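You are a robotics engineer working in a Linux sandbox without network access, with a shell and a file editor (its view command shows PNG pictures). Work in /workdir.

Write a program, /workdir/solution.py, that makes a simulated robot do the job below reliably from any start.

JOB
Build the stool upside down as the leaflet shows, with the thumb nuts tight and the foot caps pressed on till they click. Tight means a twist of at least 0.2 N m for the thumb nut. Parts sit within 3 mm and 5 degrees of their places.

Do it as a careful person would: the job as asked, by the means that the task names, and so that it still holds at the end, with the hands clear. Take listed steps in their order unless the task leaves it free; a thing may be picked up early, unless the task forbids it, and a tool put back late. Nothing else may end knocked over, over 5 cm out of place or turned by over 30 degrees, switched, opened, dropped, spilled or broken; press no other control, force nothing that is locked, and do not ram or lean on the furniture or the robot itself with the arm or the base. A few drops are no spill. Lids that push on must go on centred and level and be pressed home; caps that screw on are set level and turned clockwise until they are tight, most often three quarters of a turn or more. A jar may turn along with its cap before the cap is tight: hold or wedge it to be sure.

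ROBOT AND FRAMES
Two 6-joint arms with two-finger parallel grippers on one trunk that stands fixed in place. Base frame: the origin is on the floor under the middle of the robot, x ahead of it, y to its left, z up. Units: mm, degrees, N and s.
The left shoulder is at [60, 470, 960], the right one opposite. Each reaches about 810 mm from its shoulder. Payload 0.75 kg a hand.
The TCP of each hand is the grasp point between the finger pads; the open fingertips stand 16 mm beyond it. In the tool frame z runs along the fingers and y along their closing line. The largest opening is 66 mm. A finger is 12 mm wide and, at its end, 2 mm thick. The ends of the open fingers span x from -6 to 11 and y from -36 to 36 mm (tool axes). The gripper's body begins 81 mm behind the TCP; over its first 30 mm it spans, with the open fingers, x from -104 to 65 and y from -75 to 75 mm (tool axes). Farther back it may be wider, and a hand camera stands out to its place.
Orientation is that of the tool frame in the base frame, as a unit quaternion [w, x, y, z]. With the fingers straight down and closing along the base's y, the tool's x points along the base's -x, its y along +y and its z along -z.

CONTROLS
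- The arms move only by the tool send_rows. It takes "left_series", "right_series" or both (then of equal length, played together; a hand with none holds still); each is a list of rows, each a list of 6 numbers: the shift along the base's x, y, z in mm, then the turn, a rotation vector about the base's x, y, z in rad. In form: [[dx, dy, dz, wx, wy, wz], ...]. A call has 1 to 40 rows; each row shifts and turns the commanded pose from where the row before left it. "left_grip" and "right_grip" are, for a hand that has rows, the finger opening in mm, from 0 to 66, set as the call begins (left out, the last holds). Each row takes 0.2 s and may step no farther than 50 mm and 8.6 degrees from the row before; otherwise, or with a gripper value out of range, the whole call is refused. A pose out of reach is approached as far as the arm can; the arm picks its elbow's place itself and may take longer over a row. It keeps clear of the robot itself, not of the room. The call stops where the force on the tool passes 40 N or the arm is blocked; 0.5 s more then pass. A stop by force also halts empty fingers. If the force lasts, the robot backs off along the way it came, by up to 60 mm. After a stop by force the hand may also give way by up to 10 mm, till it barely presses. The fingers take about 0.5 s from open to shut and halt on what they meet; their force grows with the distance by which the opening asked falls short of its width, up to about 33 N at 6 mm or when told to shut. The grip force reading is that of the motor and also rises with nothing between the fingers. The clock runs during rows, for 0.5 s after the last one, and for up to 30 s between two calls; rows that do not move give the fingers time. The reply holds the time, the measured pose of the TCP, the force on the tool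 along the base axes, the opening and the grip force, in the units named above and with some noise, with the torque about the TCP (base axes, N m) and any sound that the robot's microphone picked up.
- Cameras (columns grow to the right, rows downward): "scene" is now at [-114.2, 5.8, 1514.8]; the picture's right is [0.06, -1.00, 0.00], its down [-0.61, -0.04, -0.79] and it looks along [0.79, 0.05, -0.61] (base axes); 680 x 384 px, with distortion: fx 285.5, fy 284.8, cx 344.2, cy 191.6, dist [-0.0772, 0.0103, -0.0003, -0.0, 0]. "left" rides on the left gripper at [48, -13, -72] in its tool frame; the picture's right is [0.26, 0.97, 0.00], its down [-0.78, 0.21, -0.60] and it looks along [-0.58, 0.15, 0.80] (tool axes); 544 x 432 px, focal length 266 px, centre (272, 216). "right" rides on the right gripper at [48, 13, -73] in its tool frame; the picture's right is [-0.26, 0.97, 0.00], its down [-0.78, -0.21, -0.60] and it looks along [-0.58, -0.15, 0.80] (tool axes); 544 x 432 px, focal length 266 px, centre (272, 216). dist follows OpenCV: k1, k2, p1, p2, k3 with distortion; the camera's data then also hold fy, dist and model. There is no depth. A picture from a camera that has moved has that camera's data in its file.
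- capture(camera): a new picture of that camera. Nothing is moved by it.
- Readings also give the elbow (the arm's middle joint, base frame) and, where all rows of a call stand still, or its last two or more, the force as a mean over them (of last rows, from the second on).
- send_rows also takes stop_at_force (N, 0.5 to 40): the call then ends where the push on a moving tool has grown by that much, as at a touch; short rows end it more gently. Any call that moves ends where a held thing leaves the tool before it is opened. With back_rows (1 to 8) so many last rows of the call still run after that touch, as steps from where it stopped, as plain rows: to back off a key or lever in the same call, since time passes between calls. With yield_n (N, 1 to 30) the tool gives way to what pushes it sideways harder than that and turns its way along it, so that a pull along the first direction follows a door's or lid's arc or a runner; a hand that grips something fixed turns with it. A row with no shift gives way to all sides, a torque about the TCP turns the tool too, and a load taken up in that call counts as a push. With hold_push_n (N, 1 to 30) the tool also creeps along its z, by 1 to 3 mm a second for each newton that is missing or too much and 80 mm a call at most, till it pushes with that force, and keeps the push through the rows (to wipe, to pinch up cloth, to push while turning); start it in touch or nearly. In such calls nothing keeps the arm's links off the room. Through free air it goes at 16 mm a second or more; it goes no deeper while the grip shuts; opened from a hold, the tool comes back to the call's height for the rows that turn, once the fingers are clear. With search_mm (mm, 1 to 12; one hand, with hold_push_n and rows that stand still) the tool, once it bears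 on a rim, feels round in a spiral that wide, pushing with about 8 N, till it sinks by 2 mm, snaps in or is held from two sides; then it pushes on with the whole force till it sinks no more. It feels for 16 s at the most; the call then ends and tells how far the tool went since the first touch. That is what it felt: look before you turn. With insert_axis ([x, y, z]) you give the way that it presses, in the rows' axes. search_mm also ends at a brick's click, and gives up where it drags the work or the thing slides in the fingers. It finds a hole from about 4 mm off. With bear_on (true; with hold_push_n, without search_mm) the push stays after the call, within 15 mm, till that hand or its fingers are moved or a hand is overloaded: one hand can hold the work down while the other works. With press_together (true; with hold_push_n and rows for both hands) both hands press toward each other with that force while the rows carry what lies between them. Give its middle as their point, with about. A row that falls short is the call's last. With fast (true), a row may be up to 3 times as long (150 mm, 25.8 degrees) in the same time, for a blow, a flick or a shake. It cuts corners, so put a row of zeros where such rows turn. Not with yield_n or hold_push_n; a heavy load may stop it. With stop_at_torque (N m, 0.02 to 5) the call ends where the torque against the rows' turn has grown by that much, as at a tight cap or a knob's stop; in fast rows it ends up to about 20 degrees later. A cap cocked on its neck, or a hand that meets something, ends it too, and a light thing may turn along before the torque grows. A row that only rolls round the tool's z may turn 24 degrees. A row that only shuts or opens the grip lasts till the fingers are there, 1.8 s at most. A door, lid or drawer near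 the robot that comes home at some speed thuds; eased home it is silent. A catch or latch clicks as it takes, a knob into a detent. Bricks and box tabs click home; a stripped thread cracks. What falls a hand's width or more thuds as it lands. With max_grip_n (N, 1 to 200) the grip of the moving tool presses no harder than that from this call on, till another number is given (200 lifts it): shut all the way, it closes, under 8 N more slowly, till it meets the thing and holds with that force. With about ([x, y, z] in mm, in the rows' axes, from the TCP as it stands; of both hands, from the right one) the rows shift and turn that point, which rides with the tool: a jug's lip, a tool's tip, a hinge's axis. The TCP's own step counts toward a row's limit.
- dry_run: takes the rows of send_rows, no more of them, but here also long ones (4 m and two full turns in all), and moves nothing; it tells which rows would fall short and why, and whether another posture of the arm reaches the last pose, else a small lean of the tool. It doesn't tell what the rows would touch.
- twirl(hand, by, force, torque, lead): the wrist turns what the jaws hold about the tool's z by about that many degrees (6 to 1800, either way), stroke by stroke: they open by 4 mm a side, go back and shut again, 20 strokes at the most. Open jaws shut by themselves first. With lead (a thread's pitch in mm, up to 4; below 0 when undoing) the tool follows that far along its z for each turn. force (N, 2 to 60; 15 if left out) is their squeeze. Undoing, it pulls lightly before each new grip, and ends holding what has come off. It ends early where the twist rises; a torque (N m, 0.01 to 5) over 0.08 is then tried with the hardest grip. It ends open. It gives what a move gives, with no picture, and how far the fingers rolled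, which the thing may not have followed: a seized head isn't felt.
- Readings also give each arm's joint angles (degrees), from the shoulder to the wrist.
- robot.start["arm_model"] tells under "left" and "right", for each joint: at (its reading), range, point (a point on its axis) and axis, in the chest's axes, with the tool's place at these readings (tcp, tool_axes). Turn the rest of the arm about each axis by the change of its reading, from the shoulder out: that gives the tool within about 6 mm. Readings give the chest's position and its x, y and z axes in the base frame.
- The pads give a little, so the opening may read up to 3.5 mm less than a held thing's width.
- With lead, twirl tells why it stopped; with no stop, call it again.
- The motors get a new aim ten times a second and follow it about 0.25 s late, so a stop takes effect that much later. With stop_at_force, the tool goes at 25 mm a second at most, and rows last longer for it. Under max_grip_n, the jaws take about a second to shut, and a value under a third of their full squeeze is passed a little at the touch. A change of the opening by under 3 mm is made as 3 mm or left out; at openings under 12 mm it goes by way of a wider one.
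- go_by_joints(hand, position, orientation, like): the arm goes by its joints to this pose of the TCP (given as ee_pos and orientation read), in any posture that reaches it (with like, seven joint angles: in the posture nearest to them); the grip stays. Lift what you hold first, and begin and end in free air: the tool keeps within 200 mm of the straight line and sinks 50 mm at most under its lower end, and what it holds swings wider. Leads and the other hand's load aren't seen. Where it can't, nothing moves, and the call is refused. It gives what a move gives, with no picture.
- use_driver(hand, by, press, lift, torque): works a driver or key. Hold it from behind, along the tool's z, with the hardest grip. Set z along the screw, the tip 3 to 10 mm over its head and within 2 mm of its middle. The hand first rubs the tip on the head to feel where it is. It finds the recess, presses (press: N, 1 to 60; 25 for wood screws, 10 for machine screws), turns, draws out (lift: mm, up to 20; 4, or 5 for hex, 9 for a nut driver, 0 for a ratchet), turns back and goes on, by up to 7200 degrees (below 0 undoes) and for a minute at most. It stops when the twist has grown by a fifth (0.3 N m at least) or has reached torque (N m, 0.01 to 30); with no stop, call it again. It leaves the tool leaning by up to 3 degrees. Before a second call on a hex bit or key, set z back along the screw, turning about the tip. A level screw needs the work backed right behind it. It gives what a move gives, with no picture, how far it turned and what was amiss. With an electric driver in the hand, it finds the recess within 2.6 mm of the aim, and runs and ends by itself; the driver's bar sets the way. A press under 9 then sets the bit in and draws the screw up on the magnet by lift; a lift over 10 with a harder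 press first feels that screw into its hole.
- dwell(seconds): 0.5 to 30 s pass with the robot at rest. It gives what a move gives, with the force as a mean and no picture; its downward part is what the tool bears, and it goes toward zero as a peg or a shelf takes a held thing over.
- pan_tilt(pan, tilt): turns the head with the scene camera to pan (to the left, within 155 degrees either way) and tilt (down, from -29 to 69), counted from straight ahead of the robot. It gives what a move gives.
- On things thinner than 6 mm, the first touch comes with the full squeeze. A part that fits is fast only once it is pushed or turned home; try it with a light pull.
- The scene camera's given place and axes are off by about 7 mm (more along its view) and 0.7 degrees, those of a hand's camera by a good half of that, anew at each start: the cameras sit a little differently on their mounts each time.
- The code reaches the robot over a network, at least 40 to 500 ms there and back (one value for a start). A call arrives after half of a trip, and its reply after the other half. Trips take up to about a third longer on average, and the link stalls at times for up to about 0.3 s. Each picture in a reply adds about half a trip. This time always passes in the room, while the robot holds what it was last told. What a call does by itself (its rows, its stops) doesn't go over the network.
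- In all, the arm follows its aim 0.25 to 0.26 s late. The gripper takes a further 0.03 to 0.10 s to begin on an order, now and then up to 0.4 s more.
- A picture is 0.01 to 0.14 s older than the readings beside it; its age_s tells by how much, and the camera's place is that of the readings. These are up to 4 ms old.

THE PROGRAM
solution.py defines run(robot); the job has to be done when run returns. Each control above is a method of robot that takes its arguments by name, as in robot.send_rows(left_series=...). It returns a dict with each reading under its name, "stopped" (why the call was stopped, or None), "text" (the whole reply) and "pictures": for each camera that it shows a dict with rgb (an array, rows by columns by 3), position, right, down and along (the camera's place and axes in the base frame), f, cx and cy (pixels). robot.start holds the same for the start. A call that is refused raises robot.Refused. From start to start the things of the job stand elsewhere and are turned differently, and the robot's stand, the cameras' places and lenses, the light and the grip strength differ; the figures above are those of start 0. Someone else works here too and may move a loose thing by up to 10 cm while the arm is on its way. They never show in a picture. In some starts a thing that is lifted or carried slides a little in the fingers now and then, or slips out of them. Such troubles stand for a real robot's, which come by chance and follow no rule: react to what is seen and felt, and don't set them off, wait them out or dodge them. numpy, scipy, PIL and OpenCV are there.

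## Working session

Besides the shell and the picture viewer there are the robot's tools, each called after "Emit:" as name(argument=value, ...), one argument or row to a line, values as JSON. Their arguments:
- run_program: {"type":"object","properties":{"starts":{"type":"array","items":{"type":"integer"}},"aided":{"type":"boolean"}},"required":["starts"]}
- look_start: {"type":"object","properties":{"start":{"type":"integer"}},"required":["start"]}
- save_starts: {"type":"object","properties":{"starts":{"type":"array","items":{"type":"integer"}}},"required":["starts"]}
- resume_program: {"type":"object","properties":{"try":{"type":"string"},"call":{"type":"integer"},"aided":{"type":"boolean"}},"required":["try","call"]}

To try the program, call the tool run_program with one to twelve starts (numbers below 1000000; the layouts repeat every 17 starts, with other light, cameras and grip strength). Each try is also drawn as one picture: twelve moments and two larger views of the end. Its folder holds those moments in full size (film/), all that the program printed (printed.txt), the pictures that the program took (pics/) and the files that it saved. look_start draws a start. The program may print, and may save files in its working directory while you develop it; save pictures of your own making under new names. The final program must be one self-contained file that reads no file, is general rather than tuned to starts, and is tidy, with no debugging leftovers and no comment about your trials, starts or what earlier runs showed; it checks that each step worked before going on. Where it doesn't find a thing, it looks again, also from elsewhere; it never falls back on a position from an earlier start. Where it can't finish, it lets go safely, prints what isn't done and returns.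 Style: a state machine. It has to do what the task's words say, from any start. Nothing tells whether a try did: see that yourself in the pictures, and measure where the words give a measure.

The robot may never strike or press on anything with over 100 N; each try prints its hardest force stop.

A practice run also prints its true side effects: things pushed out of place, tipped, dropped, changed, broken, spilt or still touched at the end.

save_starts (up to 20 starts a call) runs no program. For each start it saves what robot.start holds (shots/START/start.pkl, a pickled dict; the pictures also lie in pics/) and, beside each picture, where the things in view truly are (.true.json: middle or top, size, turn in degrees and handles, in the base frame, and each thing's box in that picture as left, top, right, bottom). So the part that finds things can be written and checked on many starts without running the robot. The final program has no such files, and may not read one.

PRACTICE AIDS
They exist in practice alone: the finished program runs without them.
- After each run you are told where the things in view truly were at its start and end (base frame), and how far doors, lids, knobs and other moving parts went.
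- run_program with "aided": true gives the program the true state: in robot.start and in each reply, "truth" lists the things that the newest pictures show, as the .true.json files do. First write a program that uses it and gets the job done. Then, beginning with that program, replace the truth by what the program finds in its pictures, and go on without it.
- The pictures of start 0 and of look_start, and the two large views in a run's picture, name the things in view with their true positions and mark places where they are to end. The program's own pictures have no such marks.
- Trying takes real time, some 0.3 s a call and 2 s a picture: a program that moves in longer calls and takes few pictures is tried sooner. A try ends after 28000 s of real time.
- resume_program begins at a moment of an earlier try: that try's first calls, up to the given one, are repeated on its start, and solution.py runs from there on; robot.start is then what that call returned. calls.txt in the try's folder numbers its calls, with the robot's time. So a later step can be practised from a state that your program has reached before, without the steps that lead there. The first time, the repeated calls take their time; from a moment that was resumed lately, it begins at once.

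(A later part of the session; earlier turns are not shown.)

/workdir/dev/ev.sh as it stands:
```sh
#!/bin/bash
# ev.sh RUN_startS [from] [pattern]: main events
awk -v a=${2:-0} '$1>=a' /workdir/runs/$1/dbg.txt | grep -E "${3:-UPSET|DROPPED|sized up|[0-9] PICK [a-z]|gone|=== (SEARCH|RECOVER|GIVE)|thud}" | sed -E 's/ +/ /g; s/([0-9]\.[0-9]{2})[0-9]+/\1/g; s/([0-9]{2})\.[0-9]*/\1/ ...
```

Emit:
run_program(
  starts=[204,205,210,211,214,216,217,218,219],
)

```text
start 204: the program ran to its end; ended at 2572 s after 1310 calls; force stops 0; side effects: none; picture: runs/034_start204/film.png
truly, at the start (base frame, mm): stool seat middle [608.0, 68.0, 761.0], turned 87.0 degrees; tie strap middle [506.0, 343.0, 756.0], turned -67.0 degrees; tie strap middle [556.0, 364.0, 756.0], turned -67.0 degrees; gold stool leg middle [711.0, 535.0, 829.0], turned -58.0 degrees; washer middle [478.0, -139.0, 759.0], turned -97.0 degrees; gold stool leg middle [774.0, 348.0, 829.0], turned -116.0 degrees; washer middle [471.0, -189.0, 759.0], turned -97.0 degrees; gold stool leg middle [702.0, -210.0, 829.0], turned -89.0 degrees; washer middle [465.0, -238.0, 759.0], turned -97.0 degrees; gold stool leg middle [556.0, -425.0, 829.0], turned 10.0 degrees; washer middle [459.0, -288.0, 759.0], turned -97.0 degrees; thumb nut middle [405.0, -149.0, 748.0], turned 111.0 degrees; foot cap middle [557.0, 497.0, 752.0], turned -13.0 degrees; thumb nut middle [710.0, -331.0, 748.0], turned -57.0 degrees; foot cap middle [407.0, 220.0, 752.0], turned 173.0 degrees; thumb nut middle [394.0, -389.0, 748.0], turned 20.0 degrees
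truly, at the end (base frame, mm): stool seat middle [415.0, 44.0, 761.0], turned 87.0 degrees; tie strap middle [346.0, 46.0, 767.0], turned -93.0 degrees; tie strap middle [486.0, 40.0, 767.0], turned -93.0 degrees; gold stool leg middle [335.0, 132.0, 851.0], turned -93.0 degrees; gold stool leg middle [503.0, 125.0, 851.0], turned 178.0 degrees; washer middle [482.0, -29.0, 771.0], turned 108.0 degrees; gold stool leg middle [496.0, -45.0, 851.0], turned 88.0 degrees; washer middle [349.0, 117.0, 771.0], turned 25.0 degrees; gold stool leg middle [326.0, -37.0, 851.0], turned -2.0 degrees; washer middle [342.0, -22.0, 771.0], turned -9.0 degrees; thumb nut middle [342.0, -23.0, 780.0], turned -156.0 degrees; foot cap middle [545.0, 164.0, 934.0], turned -92.0 degrees; thumb nut middle [348.0, 117.0, 780.0], turned 8.0 degrees; foot cap middle [535.0, -87.0, 934.0], turned -2.0 degrees; thumb nut middle [482.0, -29.0, 780.0], turned -137.0 degrees; foot cap middle [297.0, 174.0, 934.0], turned 177.0 degrees
The stool is built.

start 205: the program ran to its end; ended at 1813 s after 1102 calls; force stops 0; side effects: none; picture: runs/034_start205/film.png
truly, at the start (base frame, mm): stool seat middle [430.0, 100.0, 761.0], turned -92.0 degrees; tie strap middle [401.0, 426.0, 756.0], turned -95.0 degrees; tie strap middle [454.0, 421.0, 756.0], turned -95.0 degrees; gold stool leg middle [566.0, 465.0, 829.0], turned 180.0 degrees; washer middle [392.0, -147.0, 759.0], turned -88.0 degrees; gold stool leg middle [553.0, 346.0, 829.0], turned -173.0 degrees; washer middle [393.0, -197.0, 759.0], turned -88.0 degrees; gold stool leg middle [597.0, -149.0, 829.0], turned 164.0 degrees; washer middle [395.0, -247.0, 759.0], turned -88.0 degrees; gold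 stool leg middle [570.0, -346.0, 829.0], turned -119.0 degrees; washer middle [396.0, -297.0, 759.0], turned -88.0 degrees; thumb nut middle [465.0, -172.0, 748.0], turned 127.0 degrees; foot cap middle [284.0, 501.0, 752.0], turned 104.0 degrees; thumb nut middle [275.0, -314.0, 748.0], turned -163.0 degrees; foot cap middle [513.0, 571.0, 752.0], turned -122.0 degrees; thumb nut middle [273.0, -149.0, 748.0], turned 141.0 degrees
truly, at the end (base frame, mm): stool seat middle [426.0, 80.0, 761.0], turned -89.0 degrees; tie strap middle [497.0, 81.0, 767.0], turned 91.0 degrees; tie strap middle [357.0, 78.0, 767.0], turned -89.0 degrees; gold stool leg middle [510.0, 166.0, 851.0], turned -179.0 degrees; gold stool leg middle [341.0, 164.0, 851.0], turned -89.0 degrees; washer middle [355.0, 150.0, 771.0], turned -134.0 degrees; gold stool leg middle [513.0, -4.0, 851.0], turned 91.0 degrees; gold stool leg middle [343.0, -6.0, 851.0], turned 1.0 degrees; thumb nut middle [495.0, 151.0, 780.0], turned -151.0 degrees; foot cap middle [304.0, -46.0, 934.0], turned 1.0 degrees; thumb nut middle [497.0, 11.0, 780.0], turned 69.0 degrees; foot cap middle [300.0, 203.0, 934.0], turned -179.0 degrees; thumb nut middle [355.0, 149.0, 780.0], turned 117.0 degrees; foot cap middle [550.0, 206.0, 934.0], turned -179.0 degrees; thumb nut middle [357.0, 9.0, 780.0], turned 66.0 degrees; foot cap middle [631.0, 152.0, 752.0], turned -81.0 degrees
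Not done: cap.

start 210: the program ran to its end; ended at 1872 s after 1166 calls; force stops 1, the hardest at 42 N; side effects: none; picture: runs/034_start210/film.png
truly, at the start (base frame, mm): stool seat middle [422.0, 26.0, 761.0], turned -2.0 degrees; tie strap middle [378.0, 300.0, 756.0], turned -90.0 degrees; tie strap middle [432.0, 300.0, 756.0], turned -90.0 degrees; gold stool leg middle [682.0, 374.0, 829.0], turned 10.0 degrees; washer middle [390.0, -225.0, 759.0], turned -90.0 degrees; gold stool leg middle [529.0, 455.0, 829.0], turned 28.0 degrees; washer middle [390.0, -275.0, 759.0], turned -90.0 degrees; gold stool leg middle [485.0, -359.0, 829.0], turned -169.0 degrees; washer middle [390.0, -325.0, 759.0], turned -90.0 degrees; gold stool leg middle [778.0, -385.0, 829.0], turned 0.0 degrees; washer middle [390.0, -375.0, 759.0], turned -90.0 degrees; thumb nut middle [544.0, -456.0, 748.0], turned -95.0 degrees; foot cap middle [536.0, 281.0, 752.0], turned 76.0 degrees; thumb nut middle [302.0, -201.0, 748.0], turned 131.0 degrees; foot cap middle [330.0, 219.0, 752.0], turned 53.0 degrees; thumb nut middle [388.0, -519.0, 748.0], turned -105.0 degrees
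truly, at the end (base frame, mm): stool seat middle [422.0, 25.0, 761.0], turned -2.0 degrees; tie strap middle [421.0, -46.0, 767.0], turned 178.0 degrees; tie strap middle [424.0, 95.0, 767.0], turned 179.0 degrees; gold stool leg middle [510.0, 108.0, 851.0], turned 179.0 degrees; washer middle [354.0, 98.0, 771.0], turned 160.0 degrees; gold stool leg middle [340.0, 112.0, 851.0], turned -91.0 degrees; gold stool leg middle [335.0, -57.0, 851.0], turned -2.0 degrees; washer middle [350.0, -43.0, 771.0], turned -91.0 degrees; gold stool leg middle [506.0, -62.0, 851.0], turned 88.0 degrees; washer middle [491.0, -46.0, 771.0], turned 119.0 degrees; thumb nut middle [351.0, -43.0, 780.0], turned -119.0 degrees; foot cap middle [544.0, -103.0, 934.0], turned 178.0 degrees; thumb nut middle [494.0, 93.0, 780.0], turned -127.0 degrees; foot cap middle [293.0, -95.0, 934.0], turned 88.0 degrees; thumb nut middle [354.0, 97.0, 780.0], turned 159.0 degrees; foot cap middle [551.0, 147.0, 934.0], turned 89.0 degrees
The stool is built.

start 211: the program ran to its end; ended at 1756 s after 1130 calls; force stops 0; side effects: none; picture: runs/034_start211/film.png
truly, at the start (base frame, mm): stool seat middle [461.0, 42.0, 761.0], turned -90.0 degrees; tie strap middle [382.0, 339.0, 756.0], turned -101.0 degrees; tie strap middle [435.0, 329.0, 756.0], turned -101.0 degrees; gold stool leg middle [596.0, 309.0, 829.0], turned -16.0 degrees; washer middle [409.0, -175.0, 759.0], turned -101.0 degrees; gold stool leg middle [686.0, 479.0, 829.0], turned 23.0 degrees; washer middle [400.0, -224.0, 759.0], turned -101.0 degrees; gold stool leg middle [692.0, -245.0, 829.0], turned -40.0 degrees; washer middle [391.0, -273.0, 759.0], turned -101.0 degrees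; gold stool leg middle [514.0, -251.0, 829.0], turned 28.0 degrees; washer middle [381.0, -323.0, 759.0], turned -101.0 degrees; thumb nut middle [297.0, -295.0, 748.0], turned 44.0 degrees; foot cap middle [278.0, 97.0, 752.0], turned 86.0 degrees; thumb nut middle [271.0, 4.0, 748.0], turned 173.0 degrees; foot cap middle [511.0, 479.0, 752.0], turned 156.0 degrees; thumb nut middle [297.0, -152.0, 748.0], turned -165.0 degrees
truly, at the end (base frame, mm): stool seat middle [438.0, 27.0, 761.0], turned -92.0 degrees; tie strap middle [369.0, 28.0, 767.0], turned -92.0 degrees; tie strap middle [508.0, 25.0, 767.0], turned 88.0 degrees; gold stool leg middle [356.0, 114.0, 851.0], turned -92.0 degrees; washer middle [510.0, 94.0, 771.0], turned -92.0 degrees; gold stool leg middle [525.0, 109.0, 851.0], turned 179.0 degrees; washer middle [370.0, 98.0, 771.0], turned 18.0 degrees; gold stool leg middle [521.0, -61.0, 851.0], turned 89.0 degrees; gold stool leg middle [351.0, -55.0, 851.0], turned -2.0 degrees; washer middle [506.0, -46.0, 771.0], turned 61.0 degrees; thumb nut middle [506.0, -45.0, 780.0], turned -74.0 degrees; foot cap middle [310.0, -94.0, 934.0], turned -2.0 degrees; thumb nut middle [366.0, -41.0, 780.0], turned 149.0 degrees; foot cap middle [560.0, -102.0, 934.0], turned 179.0 degrees; thumb nut middle [370.0, 99.0, 780.0], turned 73.0 degrees; foot cap middle [318.0, 155.0, 934.0], turned -2.0 degrees
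The stool is built.

start 214: the program ran to its end; ended at 2211 s after 1214 calls; force stops 0; side effects: none; picture: runs/034_start214/film.png
truly, at the start (base frame, mm): stool seat middle [501.0, 29.0, 761.0], turned -173.0 degrees; tie strap middle [413.0, 318.0, 756.0], turned -120.0 degrees; tie strap middle [460.0, 291.0, 756.0], turned -120.0 degrees; gold stool leg middle [539.0, 497.0, 829.0], turned -1.0 degrees; washer middle [358.0, -221.0, 759.0], turned -96.0 degrees; gold stool leg middle [739.0, 359.0, 829.0], turned -10.0 degrees; washer middle [353.0, -271.0, 759.0], turned -96.0 degrees; gold stool leg middle [510.0, -275.0, 829.0], turned 60.0 degrees; washer middle [348.0, -321.0, 759.0], turned -96.0 degrees; gold stool leg middle [713.0, -404.0, 829.0], turned -98.0 degrees; washer middle [343.0, -370.0, 759.0], turned -96.0 degrees; thumb nut middle [274.0, -240.0, 748.0], turned -93.0 degrees; foot cap middle [651.0, 254.0, 752.0], turned 26.0 degrees; thumb nut middle [276.0, 15.0, 748.0], turned 154.0 degrees; foot cap middle [278.0, 388.0, 752.0], turned -21.0 degrees; thumb nut middle [434.0, -406.0, 748.0], turned -56.0 degrees
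truly, at the end (base frame, mm): stool seat middle [424.0, -23.0, 761.0], turned -174.0 degrees; tie strap middle [417.0, 46.0, 767.0], turned -174.0 degrees; tie strap middle [433.0, -93.0, 767.0], turned -173.0 degrees; gold stool leg middle [331.0, 51.0, 851.0], turned -84.0 degrees; gold stool leg middle [499.0, 70.0, 851.0], turned -174.0 degrees; gold stool leg middle [348.0, -117.0, 851.0], turned 6.0 degrees; gold stool leg middle [519.0, -99.0, 851.0], turned 96.0 degrees; thumb nut middle [347.0, 39.0, 780.0], turned -160.0 degrees; foot cap middle [313.0, -161.0, 934.0], turned -84.0 degrees; thumb nut middle [486.0, 54.0, 780.0], turned -18.0 degrees; foot cap middle [535.0, 114.0, 934.0], turned -174.0 degrees; thumb nut middle [501.0, -85.0, 780.0], turned -102.0 degrees; foot cap middle [286.0, 87.0, 934.0], turned -84.0 degrees; thumb nut middle [362.0, -100.0, 780.0], turned 104.0 degrees; foot cap middle [563.0, -134.0, 934.0], turned 96.0 degrees; washer board middle [346.0, -296.0, 751.0], turned -97.0 degrees
The stool is built.

start 216: the program ran to its end; ended at 2346 s after 1193 calls; force stops 0; side effects: none; picture: runs/034_start216/film.png
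truly, at the start (base frame, mm): stool seat middle [457.0, -22.0, 761.0], turned -176.0 degrees; tie strap middle [367.0, 287.0, 756.0], turned -73.0 degrees; tie strap middle [419.0, 303.0, 756.0], turned -73.0 degrees; gold stool leg middle [605.0, 429.0, 829.0], turned 39.0 degrees; washer middle [368.0, -268.0, 759.0], turned -77.0 degrees; gold stool leg middle [603.0, 229.0, 829.0], turned 27.0 degrees; washer middle [379.0, -317.0, 759.0], turned -77.0 degrees; gold stool leg middle [508.0, -273.0, 829.0], turned -11.0 degrees; washer middle [390.0, -366.0, 759.0], turned -77.0 degrees; gold stool leg middle [714.0, -404.0, 829.0], turned -57.0 degrees; washer middle [401.0, -414.0, 759.0], turned -77.0 degrees; thumb nut middle [678.0, -294.0, 748.0], turned 78.0 degrees; foot cap middle [320.0, 476.0, 752.0], turned -167.0 degrees; thumb nut middle [262.0, -135.0, 748.0], turned 38.0 degrees; foot cap middle [276.0, 281.0, 752.0], turned -118.0 degrees; thumb nut middle [337.0, -476.0, 748.0], turned 10.0 degrees
truly, at the end (base frame, mm): stool seat middle [437.0, -28.0, 761.0], turned -178.0 degrees; tie strap middle [439.0, -97.0, 767.0], turned -178.0 degrees; tie strap middle [435.0, 42.0, 767.0], turned -178.0 degrees; gold stool leg middle [350.0, 54.0, 851.0], turned -88.0 degrees; washer middle [504.0, 45.0, 771.0], turned 5.0 degrees; gold stool leg middle [519.0, 61.0, 851.0], turned -178.0 degrees; gold stool leg middle [355.0, -115.0, 851.0], turned 2.0 degrees; washer middle [365.0, 40.0, 771.0], turned 86.0 degrees; gold stool leg middle [524.0, -110.0, 851.0], turned 92.0 degrees; thumb nut middle [505.0, 44.0, 780.0], turned 47.0 degrees; foot cap middle [557.0, 102.0, 934.0], turned 92.0 degrees; thumb nut middle [365.0, 40.0, 780.0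], turned -174.0 degrees; foot cap middle [316.0, -156.0, 934.0], turned -178.0 degrees; thumb nut middle [369.0, -100.0, 780.0], turned 35.0 degrees; foot cap middle [565.0, -148.0, 934.0], turned -88.0 degrees; thumb nut middle [509.0, -95.0, 780.0], turned 8.0 degrees
The stool is built.

start 217: the program ran to its end; ended at 2151 s after 1177 calls; force stops 0; side effects: none; picture: runs/034_start217/film.png
truly, at the start (base frame, mm): stool seat middle [500.0, -50.0, 761.0], turned -90.0 degrees; tie strap middle [417.0, 246.0, 756.0], turned -87.0 degrees; tie strap middle [471.0, 249.0, 756.0], turned -87.0 degrees; gold stool leg middle [436.0, 407.0, 829.0], turned 169.0 degrees; washer middle [387.0, -255.0, 759.0], turned -79.0 degrees; gold stool leg middle [670.0, 170.0, 829.0], turned -83.0 degrees; washer middle [397.0, -304.0, 759.0], turned -79.0 degrees; gold stool leg middle [562.0, -277.0, 829.0], turned 166.0 degrees; washer middle [406.0, -353.0, 759.0], turned -79.0 degrees; gold stool leg middle [723.0, -368.0, 829.0], turned 28.0 degrees; washer middle [416.0, -402.0, 759.0], turned -79.0 degrees; thumb nut middle [317.0, -431.0, 748.0], turned -77.0 degrees; foot cap middle [326.0, 353.0, 752.0], turned -116.0 degrees; thumb nut middle [524.0, -450.0, 748.0], turned 169.0 degrees; foot cap middle [360.0, 167.0, 752.0], turned -93.0 degrees; thumb nut middle [471.0, -486.0, 748.0], turned 7.0 degrees
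truly, at the end (base frame, mm): stool seat middle [425.0, -42.0, 761.0], turned -91.0 degrees; tie strap middle [355.0, -41.0, 767.0], turned -91.0 degrees; tie strap middle [495.0, -43.0, 767.0], turned 89.0 degrees; gold stool leg middle [342.0, 44.0, 851.0], turned -91.0 degrees; gold stool leg middle [512.0, 40.0, 851.0], turned 179.0 degrees; gold stool leg middle [338.0, -126.0, 851.0], turned -1.0 degrees; gold stool leg middle [508.0, -128.0, 851.0], turned 89.0 degrees; thumb nut middle [356.0, 29.0, 780.0], turned 155.0 degrees; foot cap middle [553.0, 79.0, 934.0], turned -1.0 degrees; thumb nut middle [493.0, -114.0, 780.0], turned -115.0 degrees; foot cap middle [303.0, 85.0, 934.0], turned -91.0 degrees; thumb nut middle [353.0, -111.0, 780.0], turned -18.0 degrees; foot cap middle [297.0, -165.0, 934.0], turned 89.0 degrees; thumb nut middle [496.0, 26.0, 780.0], turned 93.0 degrees; foot cap middle [548.0, -169.0, 934.0], turned 89.0 degrees; washer board middle [403.0, -328.0, 751.0], turned -80.0 degrees
The stool is built.

start 218: the program ran to its end; ended at 1842 s after 1193 calls; force stops 0; side effects: none; picture: runs/034_start218/film.png
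truly, at the start (base frame, mm): stool seat middle [528.0, -59.0, 761.0], turned -83.0 degrees; tie strap middle [484.0, 282.0, 756.0], turned -97.0 degrees; tie strap middle [538.0, 275.0, 756.0], turned -97.0 degrees; gold stool leg middle [649.0, 330.0, 829.0], turned -12.0 degrees; washer middle [414.0, -277.0, 759.0], turned -88.0 degrees; gold stool leg middle [639.0, 179.0, 829.0], turned -172.0 degrees; washer middle [415.0, -327.0, 759.0], turned -88.0 degrees; gold stool leg middle [818.0, -390.0, 829.0], turned -107.0 degrees; washer middle [417.0, -377.0, 759.0], turned -88.0 degrees; gold stool leg middle [615.0, -488.0, 829.0], turned -172.0 degrees; washer middle [419.0, -427.0, 759.0], turned -88.0 degrees; thumb nut middle [689.0, -271.0, 748.0], turned 56.0 degrees; foot cap middle [332.0, 255.0, 752.0], turned -105.0 degrees; thumb nut middle [484.0, -490.0, 748.0], turned 152.0 degrees; foot cap middle [425.0, 242.0, 752.0], turned -101.0 degrees; thumb nut middle [533.0, -343.0, 748.0], turned -46.0 degrees
truly, at the end (base frame, mm): stool seat middle [427.0, -43.0, 761.0], turned -93.0 degrees; tie strap middle [357.0, -39.0, 767.0], turned 88.0 degrees; tie strap middle [498.0, -46.0, 767.0], turned 87.0 degrees; gold stool leg middle [346.0, 45.0, 851.0], turned -92.0 degrees; washer middle [360.0, 31.0, 771.0], turned -60.0 degrees; gold stool leg middle [515.0, 38.0, 851.0], turned 177.0 degrees; washer middle [353.0, -110.0, 771.0], turned -92.0 degrees; gold stool leg middle [509.0, -131.0, 851.0], turned 87.0 degrees; washer middle [500.0, 23.0, 771.0], turned 12.0 degrees; gold stool leg middle [338.0, -123.0, 851.0], turned -3.0 degrees; thumb nut middle [500.0, 24.0, 780.0], turned 66.0 degrees; foot cap middle [308.0, 86.0,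 934.0], turned -92.0 degrees; thumb nut middle [354.0, -110.0, 780.0], turned 128.0 degrees; foot cap middle [547.0, -173.0, 934.0], turned -93.0 degrees; thumb nut middle [494.0, -116.0, 780.0], turned 16.0 degrees; foot cap middle [557.0, 76.0, 934.0], turned -3.0 degrees
The stool is built.

start 219: the program ran to its end; ended at 1953 s after 1129 calls; force stops 0; side effects: none; picture: runs/034_start219/film.png
truly, at the start (base frame, mm): stool seat middle [513.0, -53.0, 761.0], turned 1.0 degrees; tie strap middle [398.0, 214.0, 756.0], turned -80.0 degrees; tie strap middle [451.0, 223.0, 756.0], turned -80.0 degrees; gold stool leg middle [547.0, 436.0, 829.0], turned 68.0 degrees; washer middle [343.0, -260.0, 759.0], turned -77.0 degrees; gold stool leg middle [573.0, 188.0, 829.0], turned -56.0 degrees; washer middle [354.0, -309.0, 759.0], turned -77.0 degrees; gold stool leg middle [325.0, -606.0, 829.0], turned -134.0 degrees; washer middle [365.0, -358.0, 759.0], turned -77.0 degrees; gold stool leg middle [535.0, -475.0, 829.0], turned 118.0 degrees; washer middle [376.0, -407.0, 759.0], turned -77.0 degrees; thumb nut middle [372.0, -468.0, 748.0], turned 97.0 degrees; foot cap middle [355.0, 362.0, 752.0], turned 143.0 degrees; thumb nut middle [268.0, -156.0, 748.0], turned -175.0 degrees; foot cap middle [668.0, 293.0, 752.0], turned 139.0 degrees; thumb nut middle [420.0, -481.0, 748.0], turned 88.0 degrees
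truly, at the end (base frame, mm): stool seat middle [430.0, -45.0, 761.0], turned -1.0 degrees; tie strap middle [429.0, -114.0, 767.0], turned 179.0 degrees; tie strap middle [433.0, 25.0, 767.0], turned 179.0 degrees; gold stool leg middle [516.0, 39.0, 851.0], turned 179.0 degrees; washer middle [359.0, -113.0, 771.0], turned -79.0 degrees; gold stool leg middle [347.0, 41.0, 851.0], turned -91.0 degrees; gold stool leg middle [344.0, -128.0, 851.0], turned -1.0 degrees; gold stool leg middle [513.0, -132.0, 851.0], turned 89.0 degrees; thumb nut middle [362.0, 26.0, 780.0], turned 43.0 degrees; foot cap middle [308.0, 82.0, 934.0], turned -91.0 degrees; thumb nut middle [359.0, -114.0, 780.0], turned 164.0 degrees; foot cap middle [557.0, 78.0, 934.0], turned 90.0 degrees; thumb nut middle [499.0, -116.0, 780.0], turned 155.0 degrees; foot cap middle [303.0, -167.0, 934.0], turned -91.0 degrees; thumb nut middle [502.0, 24.0, 780.0], turned 173.0 degrees; foot cap middle [552.0, -173.0, 934.0], turned -2.0 degrees
The stool is built.
```

```bash
cd /workdir; for d in runs/034_*; do echo "## $(basename $d)"; dev/ev.sh $(basename $d) 0 "UPSET|sized up|gone|=== (SEARCH|RECOVER|GIVE)|thud|no way|crack" | head -24; done
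```

```text
## 034_start204
 313 583 UPSET PICK ('the leg is not seen clearly')
 319 595 UPSET PICK ('the leg is not seen clearly')
 323 602 === RECOVER 
 331 623 sized up leg 0.60 0.78 lean 0 [774 348 829]
 999 1889 UPSET TIGHTEN ('lost hold of the nut')
1003 1894 === RECOVER 
1021 1957 sized up nut 0.30 0.58 lean 0 [482 -30 781]
## 034_start205
 37 61 no way [595 495 739] [537 199 761]
 71 118 no way [595 495 740] [537 198 762]
 452 653 UPSET PICK ('the nut is not where it was')
 751 1193 UPSET PICK ('the nut is not seen clearly')
## 034_start210
 119 219 UPSET FIT ('stopped in row 23 (left hand): the held thing left the tool; the commanded pose is now the measured
 123 224 === RECOVER 
 131 244 sized up leg 0.63 0.79 lean 0 [534 467 829]
 369 577 UPSET FIT ('stopped in row 11 (right hand): the held thing left the tool; the commanded pose is now the measure
 373 582 === RECOVER 
 381 601 sized up washer 0.50 0.84 lean 0 [380 -166 739]
 433 667 UPSET PICK ('stopped in row 1 (right hand): the force on the tool passed its limit at 42 N (the readings are fr
## 034_start211
 377 535 gone washer board [391 -252 738] 0.40 -0.03
## 034_start214
 264 472 UPSET PICK ('the leg has slipped in the fingers')
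 319 560 UPSET PICK ('stopped in row 5 (left hand): the held thing left the tool; the commanded pose is now the measured
 323 565 === RECOVER 
 331 586 sized up strap 0.49 0.76 lean 0 [417 327 755]
## 034_start216
 23 47 gone nut [699 -295 740] 0.33 0.17
 23 47 === SEARCH 
 442 787 UPSET PICK ('the washer has slipped in the fingers')
## 034_start217
 38 76 gone cap [406 94 761] 0.17 -0.13
 50 94 === SEARCH 
 192 356 UPSET PICK ('the leg is not where it was')
## 034_start218
 23 40 === SEARCH 
 185 286 UPSET PICK ('stopped in row 6 (right hand): the arm was blocked; the commanded pose is now the measured one')
## 034_start219
```

View /workdir/runs/034_start204/film.png

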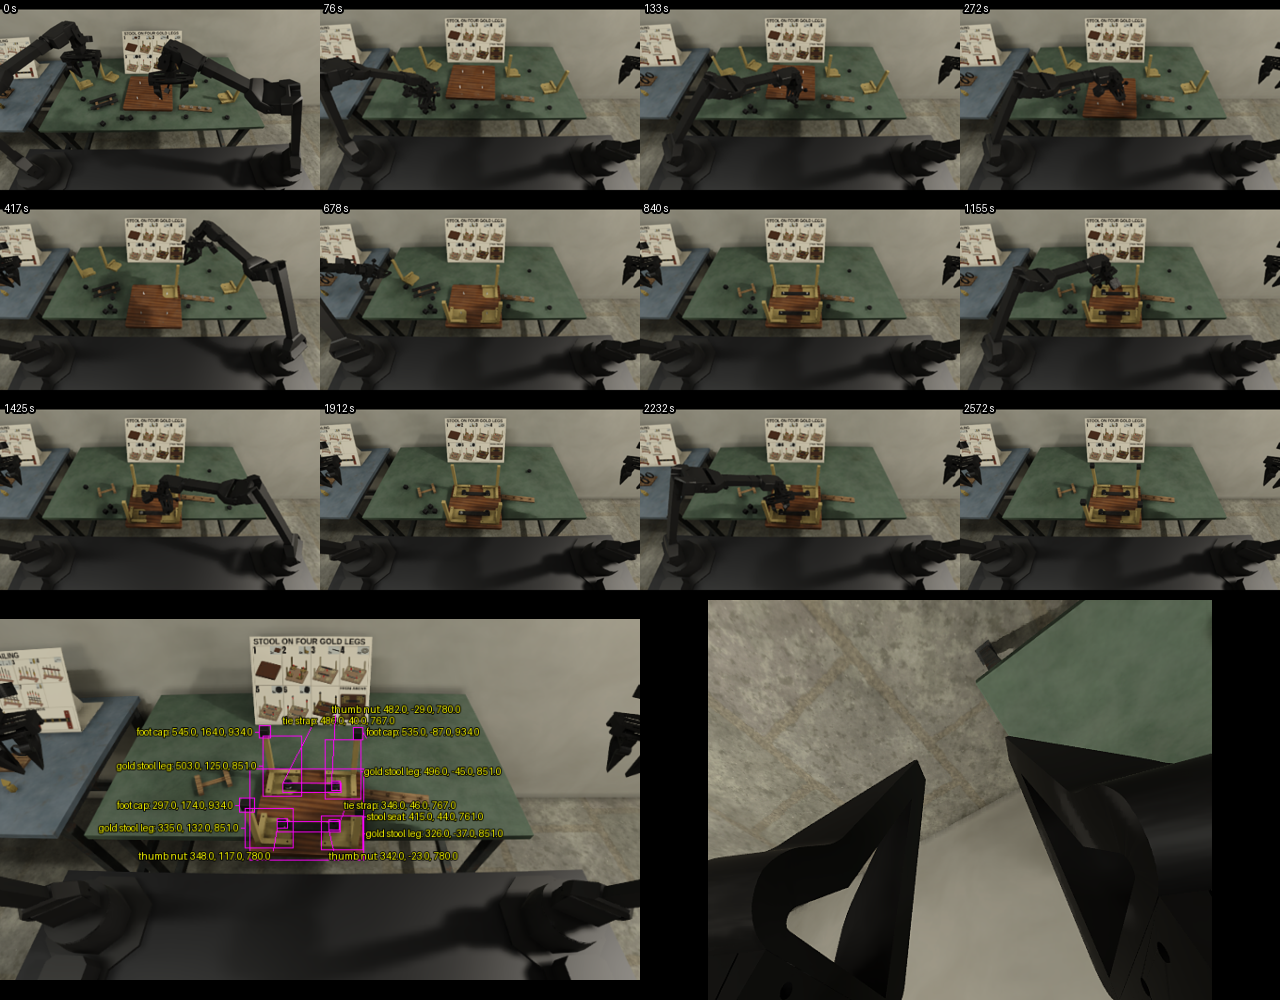

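```bash
cd /workdir; ls; ls src dev; wc -l src/*; tail -n 40 runs/034_start205/dbg.txt | cut -c1-220
```

```text
dev
pics
runs
shots
solution.py
src
start0
v
dev:
all.py
an1.py
an2.py
an3.py
an4.py
an5.py
an6.py
an7.py
an8.py
ba1.py
ba2.py
ba3.pkl
ba3.py
ba3b.pkl
ba4.py
base.py
base2.py
build.py
crop.py
drift.py
e1.py
e2.py
e3.py
e4.py
ed.py
ev.sh
f1.py
f2.py
f3.py
f4.py
feel.py
fing.pkl
fing2.pkl
fits.py
h1.py
harness.py
inhand.py
kin.py
lg.sh
lib.py
mktruth.py
mktruth2.py
models.py
mont.py
n1.py
n2.py
n3.py
n4.py
n5.py
ov.py
p_caps.py
plot.py
relook.py
replay.py
st.sh
strokes.py
t1.py
t2.py
t3.py
t4.py
t5.py
t6.py
t7.py
t8.py
t9.py
top.py
topview.py
tr.py
truth.pkl
tw.py
upgrade.py
views.py
x1.py
x10.py
x2.py
x3.py
x4.py
x5.py
x6.py
x7.py
x8.py
x9.py
xlib.py

src:
a_geom.py
b_pic.py
c_fit.py
d_kin.py
e_parts.py
f_belief.py
f_find.py
g_arm.py
h_world.py
i_room.py
j_cell.py
k_plan.py
l_job.py
   213 src/a_geom.py
   114 src/b_pic.py
    80 src/c_fit.py
    81 src/d_kin.py
    78 src/e_parts.py
   146 src/f_belief.py
   221 src/f_find.py
   244 src/g_arm.py
   322 src/h_world.py
   167 src/i_room.py
   225 src/j_cell.py
   395 src/k_plan.py
   643 src/l_job.py
  2929 total
1080 1779.5   feel [ 0.29 -0.83  7.87  0.   -0.16 -0.07] pent [-0.33  0.62 -0.14]
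1081 1781.6   nudge [-0.29  0.83 -2.75  0.    0.    0.  ] by [-0.29  0.83 -2.75] exp [-0.29  0.83 -2.75  0.   -0.   -0.  ] got [-0.63  1.42 -3.12  0.05 -0.1   0.01]
1081 1781.6   feel [-0.34  0.59  4.76  0.06 -0.26 -0.05] pent [-0. -0. -0.]
1082 1782.6   nudge [ 0.34 -0.59 -1.5   0.    0.    0.  ] by [ 0.34 -0.59 -4.2 ] exp [ 0.16 -0.6  -1.36 -0.2  -0.04  0.06] got [-0.05 -0.08 -3.84 -0.   -0.03  0.  ]
1082 1782.6   feel [-0.39  0.51  0.91  0.05 -0.29 -0.05] pent [0. 0. 0.]
1083 1783.6   nudge [ 0.39 -0.51 -0.3   0.    0.    0.  ] by [ 2.94  1.09 -1.4 ] exp [ 0.38 -0.49 -0.21 -0.13 -0.03 -0.06] got [ 0.22 -0.12 -0.42 -0.1  -0.01 -0.04]
1083 1783.6   feel [-0.17  0.39  0.5  -0.05 -0.3  -0.09] pent [0.05 0.02 0.  ]
1084 1784.7   nudge [ 0.17 -0.39 -4.5   0.    0.    0.  ] by [ 0.22 -0.04 -5.6 ] exp [ 0.21 -0.43 -4.41 -0.07 -0.01 -0.17] got [ 0.05 -0.1   0.09 -0.45 -0.08 -0.18]
1084 1784.7   feel [-0.12  0.29  0.59 -0.5  -0.38 -0.27] pent [ 0.23 -0.07  0.11]
1085 1785.7   nudge [ 0.12 -0.29 -4.59  0.    0.    0.  ] by [-0.08 -0.14 -5.39] exp [ 0.08 -0.29 -4.46 -0.11 -0.03  0.01] got [-0.03  0.03  0.11 -0.76 -0.2   0.12]
1085 1785.7   feel [-0.15  0.31  0.7  -1.27 -0.58 -0.15] pent [0.25 0.06 0.12]
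1086 1786.8   nudge [ 0.15 -0.31 -4.7   0.    0.    0.  ] by [ 0.05  0.34 -7.1 ] exp [ 0.17 -0.22 -4.45 -0.1  -0.06  0.01] got [-0.21  0.34 -0.01 -0.55 -0.29 -0.04]
1086 1786.8   feel [-0.36  0.65  0.69 -1.81 -0.88 -0.19] pent [0.48 0.22 0.  ]
1087 1787.8   nudge [ 0.36 -0.65 -0.3   0.    0.    0.  ] by [-0.04  0.15 -2.9 ] exp [ 0.22 -0.65 -0.19 -0.21 -0.06  0.05] got [ 0.03 -0.15 -0.09 -0.07 -0.01 -0.02]
1087 1787.8   feel [-0.33  0.5   0.6  -1.88 -0.89 -0.21] pent [ 0.67 -0.21  0.12]
1088 1788.8   nudge [ 0.33 -0.5  -0.3   0.    0.    0.  ] by [ 0.33 -0.35 -1.7 ] exp [ 0.36 -0.44 -0.26 -0.15 -0.04 -0.  ] got [ 0.07 -0.08 -0.11 -0.02 -0.11  0.  ]
1088 1788.8   feel [-0.26  0.42  0.49 -1.9  -1.   -0.21] pent [ 1.15 -0.46  0.11]
1089 1789.9   nudge [ 0.26 -0.42 -4.49  0.    0.    0.  ] by [ 0.91 -2.42 -4.09] exp [ 0.33 -0.43 -4.39  0.25  0.08  0.  ] got [ 0.02 -0.18 -0.09 -0.06  0.   -0.01]
1089 1789.9   feel [-0.24  0.24  0.4  -1.96 -1.   -0.22] pent [ 1.35 -0.61 -4.41]
1090 1790.9   nudge [ 0.24 -0.24  0.    0.    0.    0.  ] by [ 0.14  0.11 -0.4 ] exp [ 0.22 -0.26  0.04 -0.09 -0.02  0.  ] got [-0.   -0.09 -0.   -0.01 -0.   -0.01]
1090 1790.9   feel [-0.24  0.15  0.4  -1.97 -1.   -0.23] pent [ 1.6  -0.84 -4.14]
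1091 1791.9   nudge [ 0.24 -0.15  0.    0.    0.    0.  ] by [ 0.24 -0.15  1.6 ] exp [ 0.26 -0.17  0.06 -0.03 -0.01  0.02] got [ 0.07 -0.55  0.08 -0.1   0.01 -0.03]
1091 1791.9   feel [-0.17 -0.4   0.47 -2.07 -1.   -0.26] pent [ 1.52  0.56 -4.22]
1092 1793.0   nudge [0.17 0.4  0.   0.   0.   0.  ] by [-2.33  0.75  4.2 ] exp [-0.05  0.35  0.15  0.07  0.02  0.06] got [-0.16  0.07  0.02  0.07  0.08  0.05]
1092 1793.0   feel [-0.33 -0.33  0.49 -2.   -0.92 -0.21] pent [0.1  0.02 0.05]
1093 1794.0   nudge [ 0.33  0.33 -4.49  0.    0.    0.  ] by [ 0.48  1.78 -4.29] exp [ 0.37  0.29 -4.38 -0.03 -0.01  0.07] got [ 0.55 -0.3  -0.51 -0.18 -0.24 -0.04]
1093 1794.0   feel [ 0.22 -0.63 -0.01 -2.18 -1.16 -0.25] pent [ 0.31  0.66 -2.35]
1094 1795.1   nudge [-0.22  0.63 -0.65  0.    0.    0.  ] by [-0.37  0.48  0.65] exp [-0.16  0.61 -0.97  0.15  0.04  0.02] got [ 0.1  -0.01 -0.18 -0.15 -0.09  0.04]
1094 1795.1   feel [ 0.32 -0.64 -0.19 -2.33 -1.25 -0.21] pent [ 0.12  1.16 -1.59]
1095 1796.1   nudge [-0.32  0.64 -1.41  0.    0.    0.  ] by [-0.67  0.29 -0.21] exp [-0.21  0.64 -1.46  0.13  0.06  0.07] got [-0.16  0.03  0.   -0.27 -0.1   0.11]
1095 1796.1   feel [ 0.16 -0.61 -0.19 -2.6  -1.36 -0.1 ] pent [ 0.08  0.16 -0.17]
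1096 1798.8     >> send_rows ['the left tool went since the first touch: [-0.7, 0.0, -16.9]', 'heard: snap', 'stopped in row 3 (left hand): it sank and bears again, or is held from two sides; the commanded pose is now th
1100 1803.8   follow l 5 miss [0.01 0.04 0.02 0.14 0.25 0.16] F [-0.6  1.2 -1.9]
1100 1803.8 === CHECK cpu 128 05:39:24
1101 1803.8   look l [ 0.24  0.42 -0.36  0.    0.05  0.07] seat 1.00 wash 0.84 leg 0.56 leg 0.63 stra 0.44 cap 0.68 nut 0.76 nut 0.43
1101 1803.8 === CHOOSE cpu 128 05:39:25
1101 1803.8   direct cap [621.41 143.64 740.74] -> [545.61 -49.8  922.71] left 1000.7 apart 44.0
1101 1803.8 === PICK cpu 129 05:39:26
1101 1803.8   route l to [ 300.  600. 1060.] q [ 29. -16. 106.   0.  89.   9.] length 904 least gap 27.6
1102 1813.3   follow l 22 miss [ 0.12 -0.34  0.25 -0.04 -0.06  0.08] F [-2.1 -2.1 -1.6]
```

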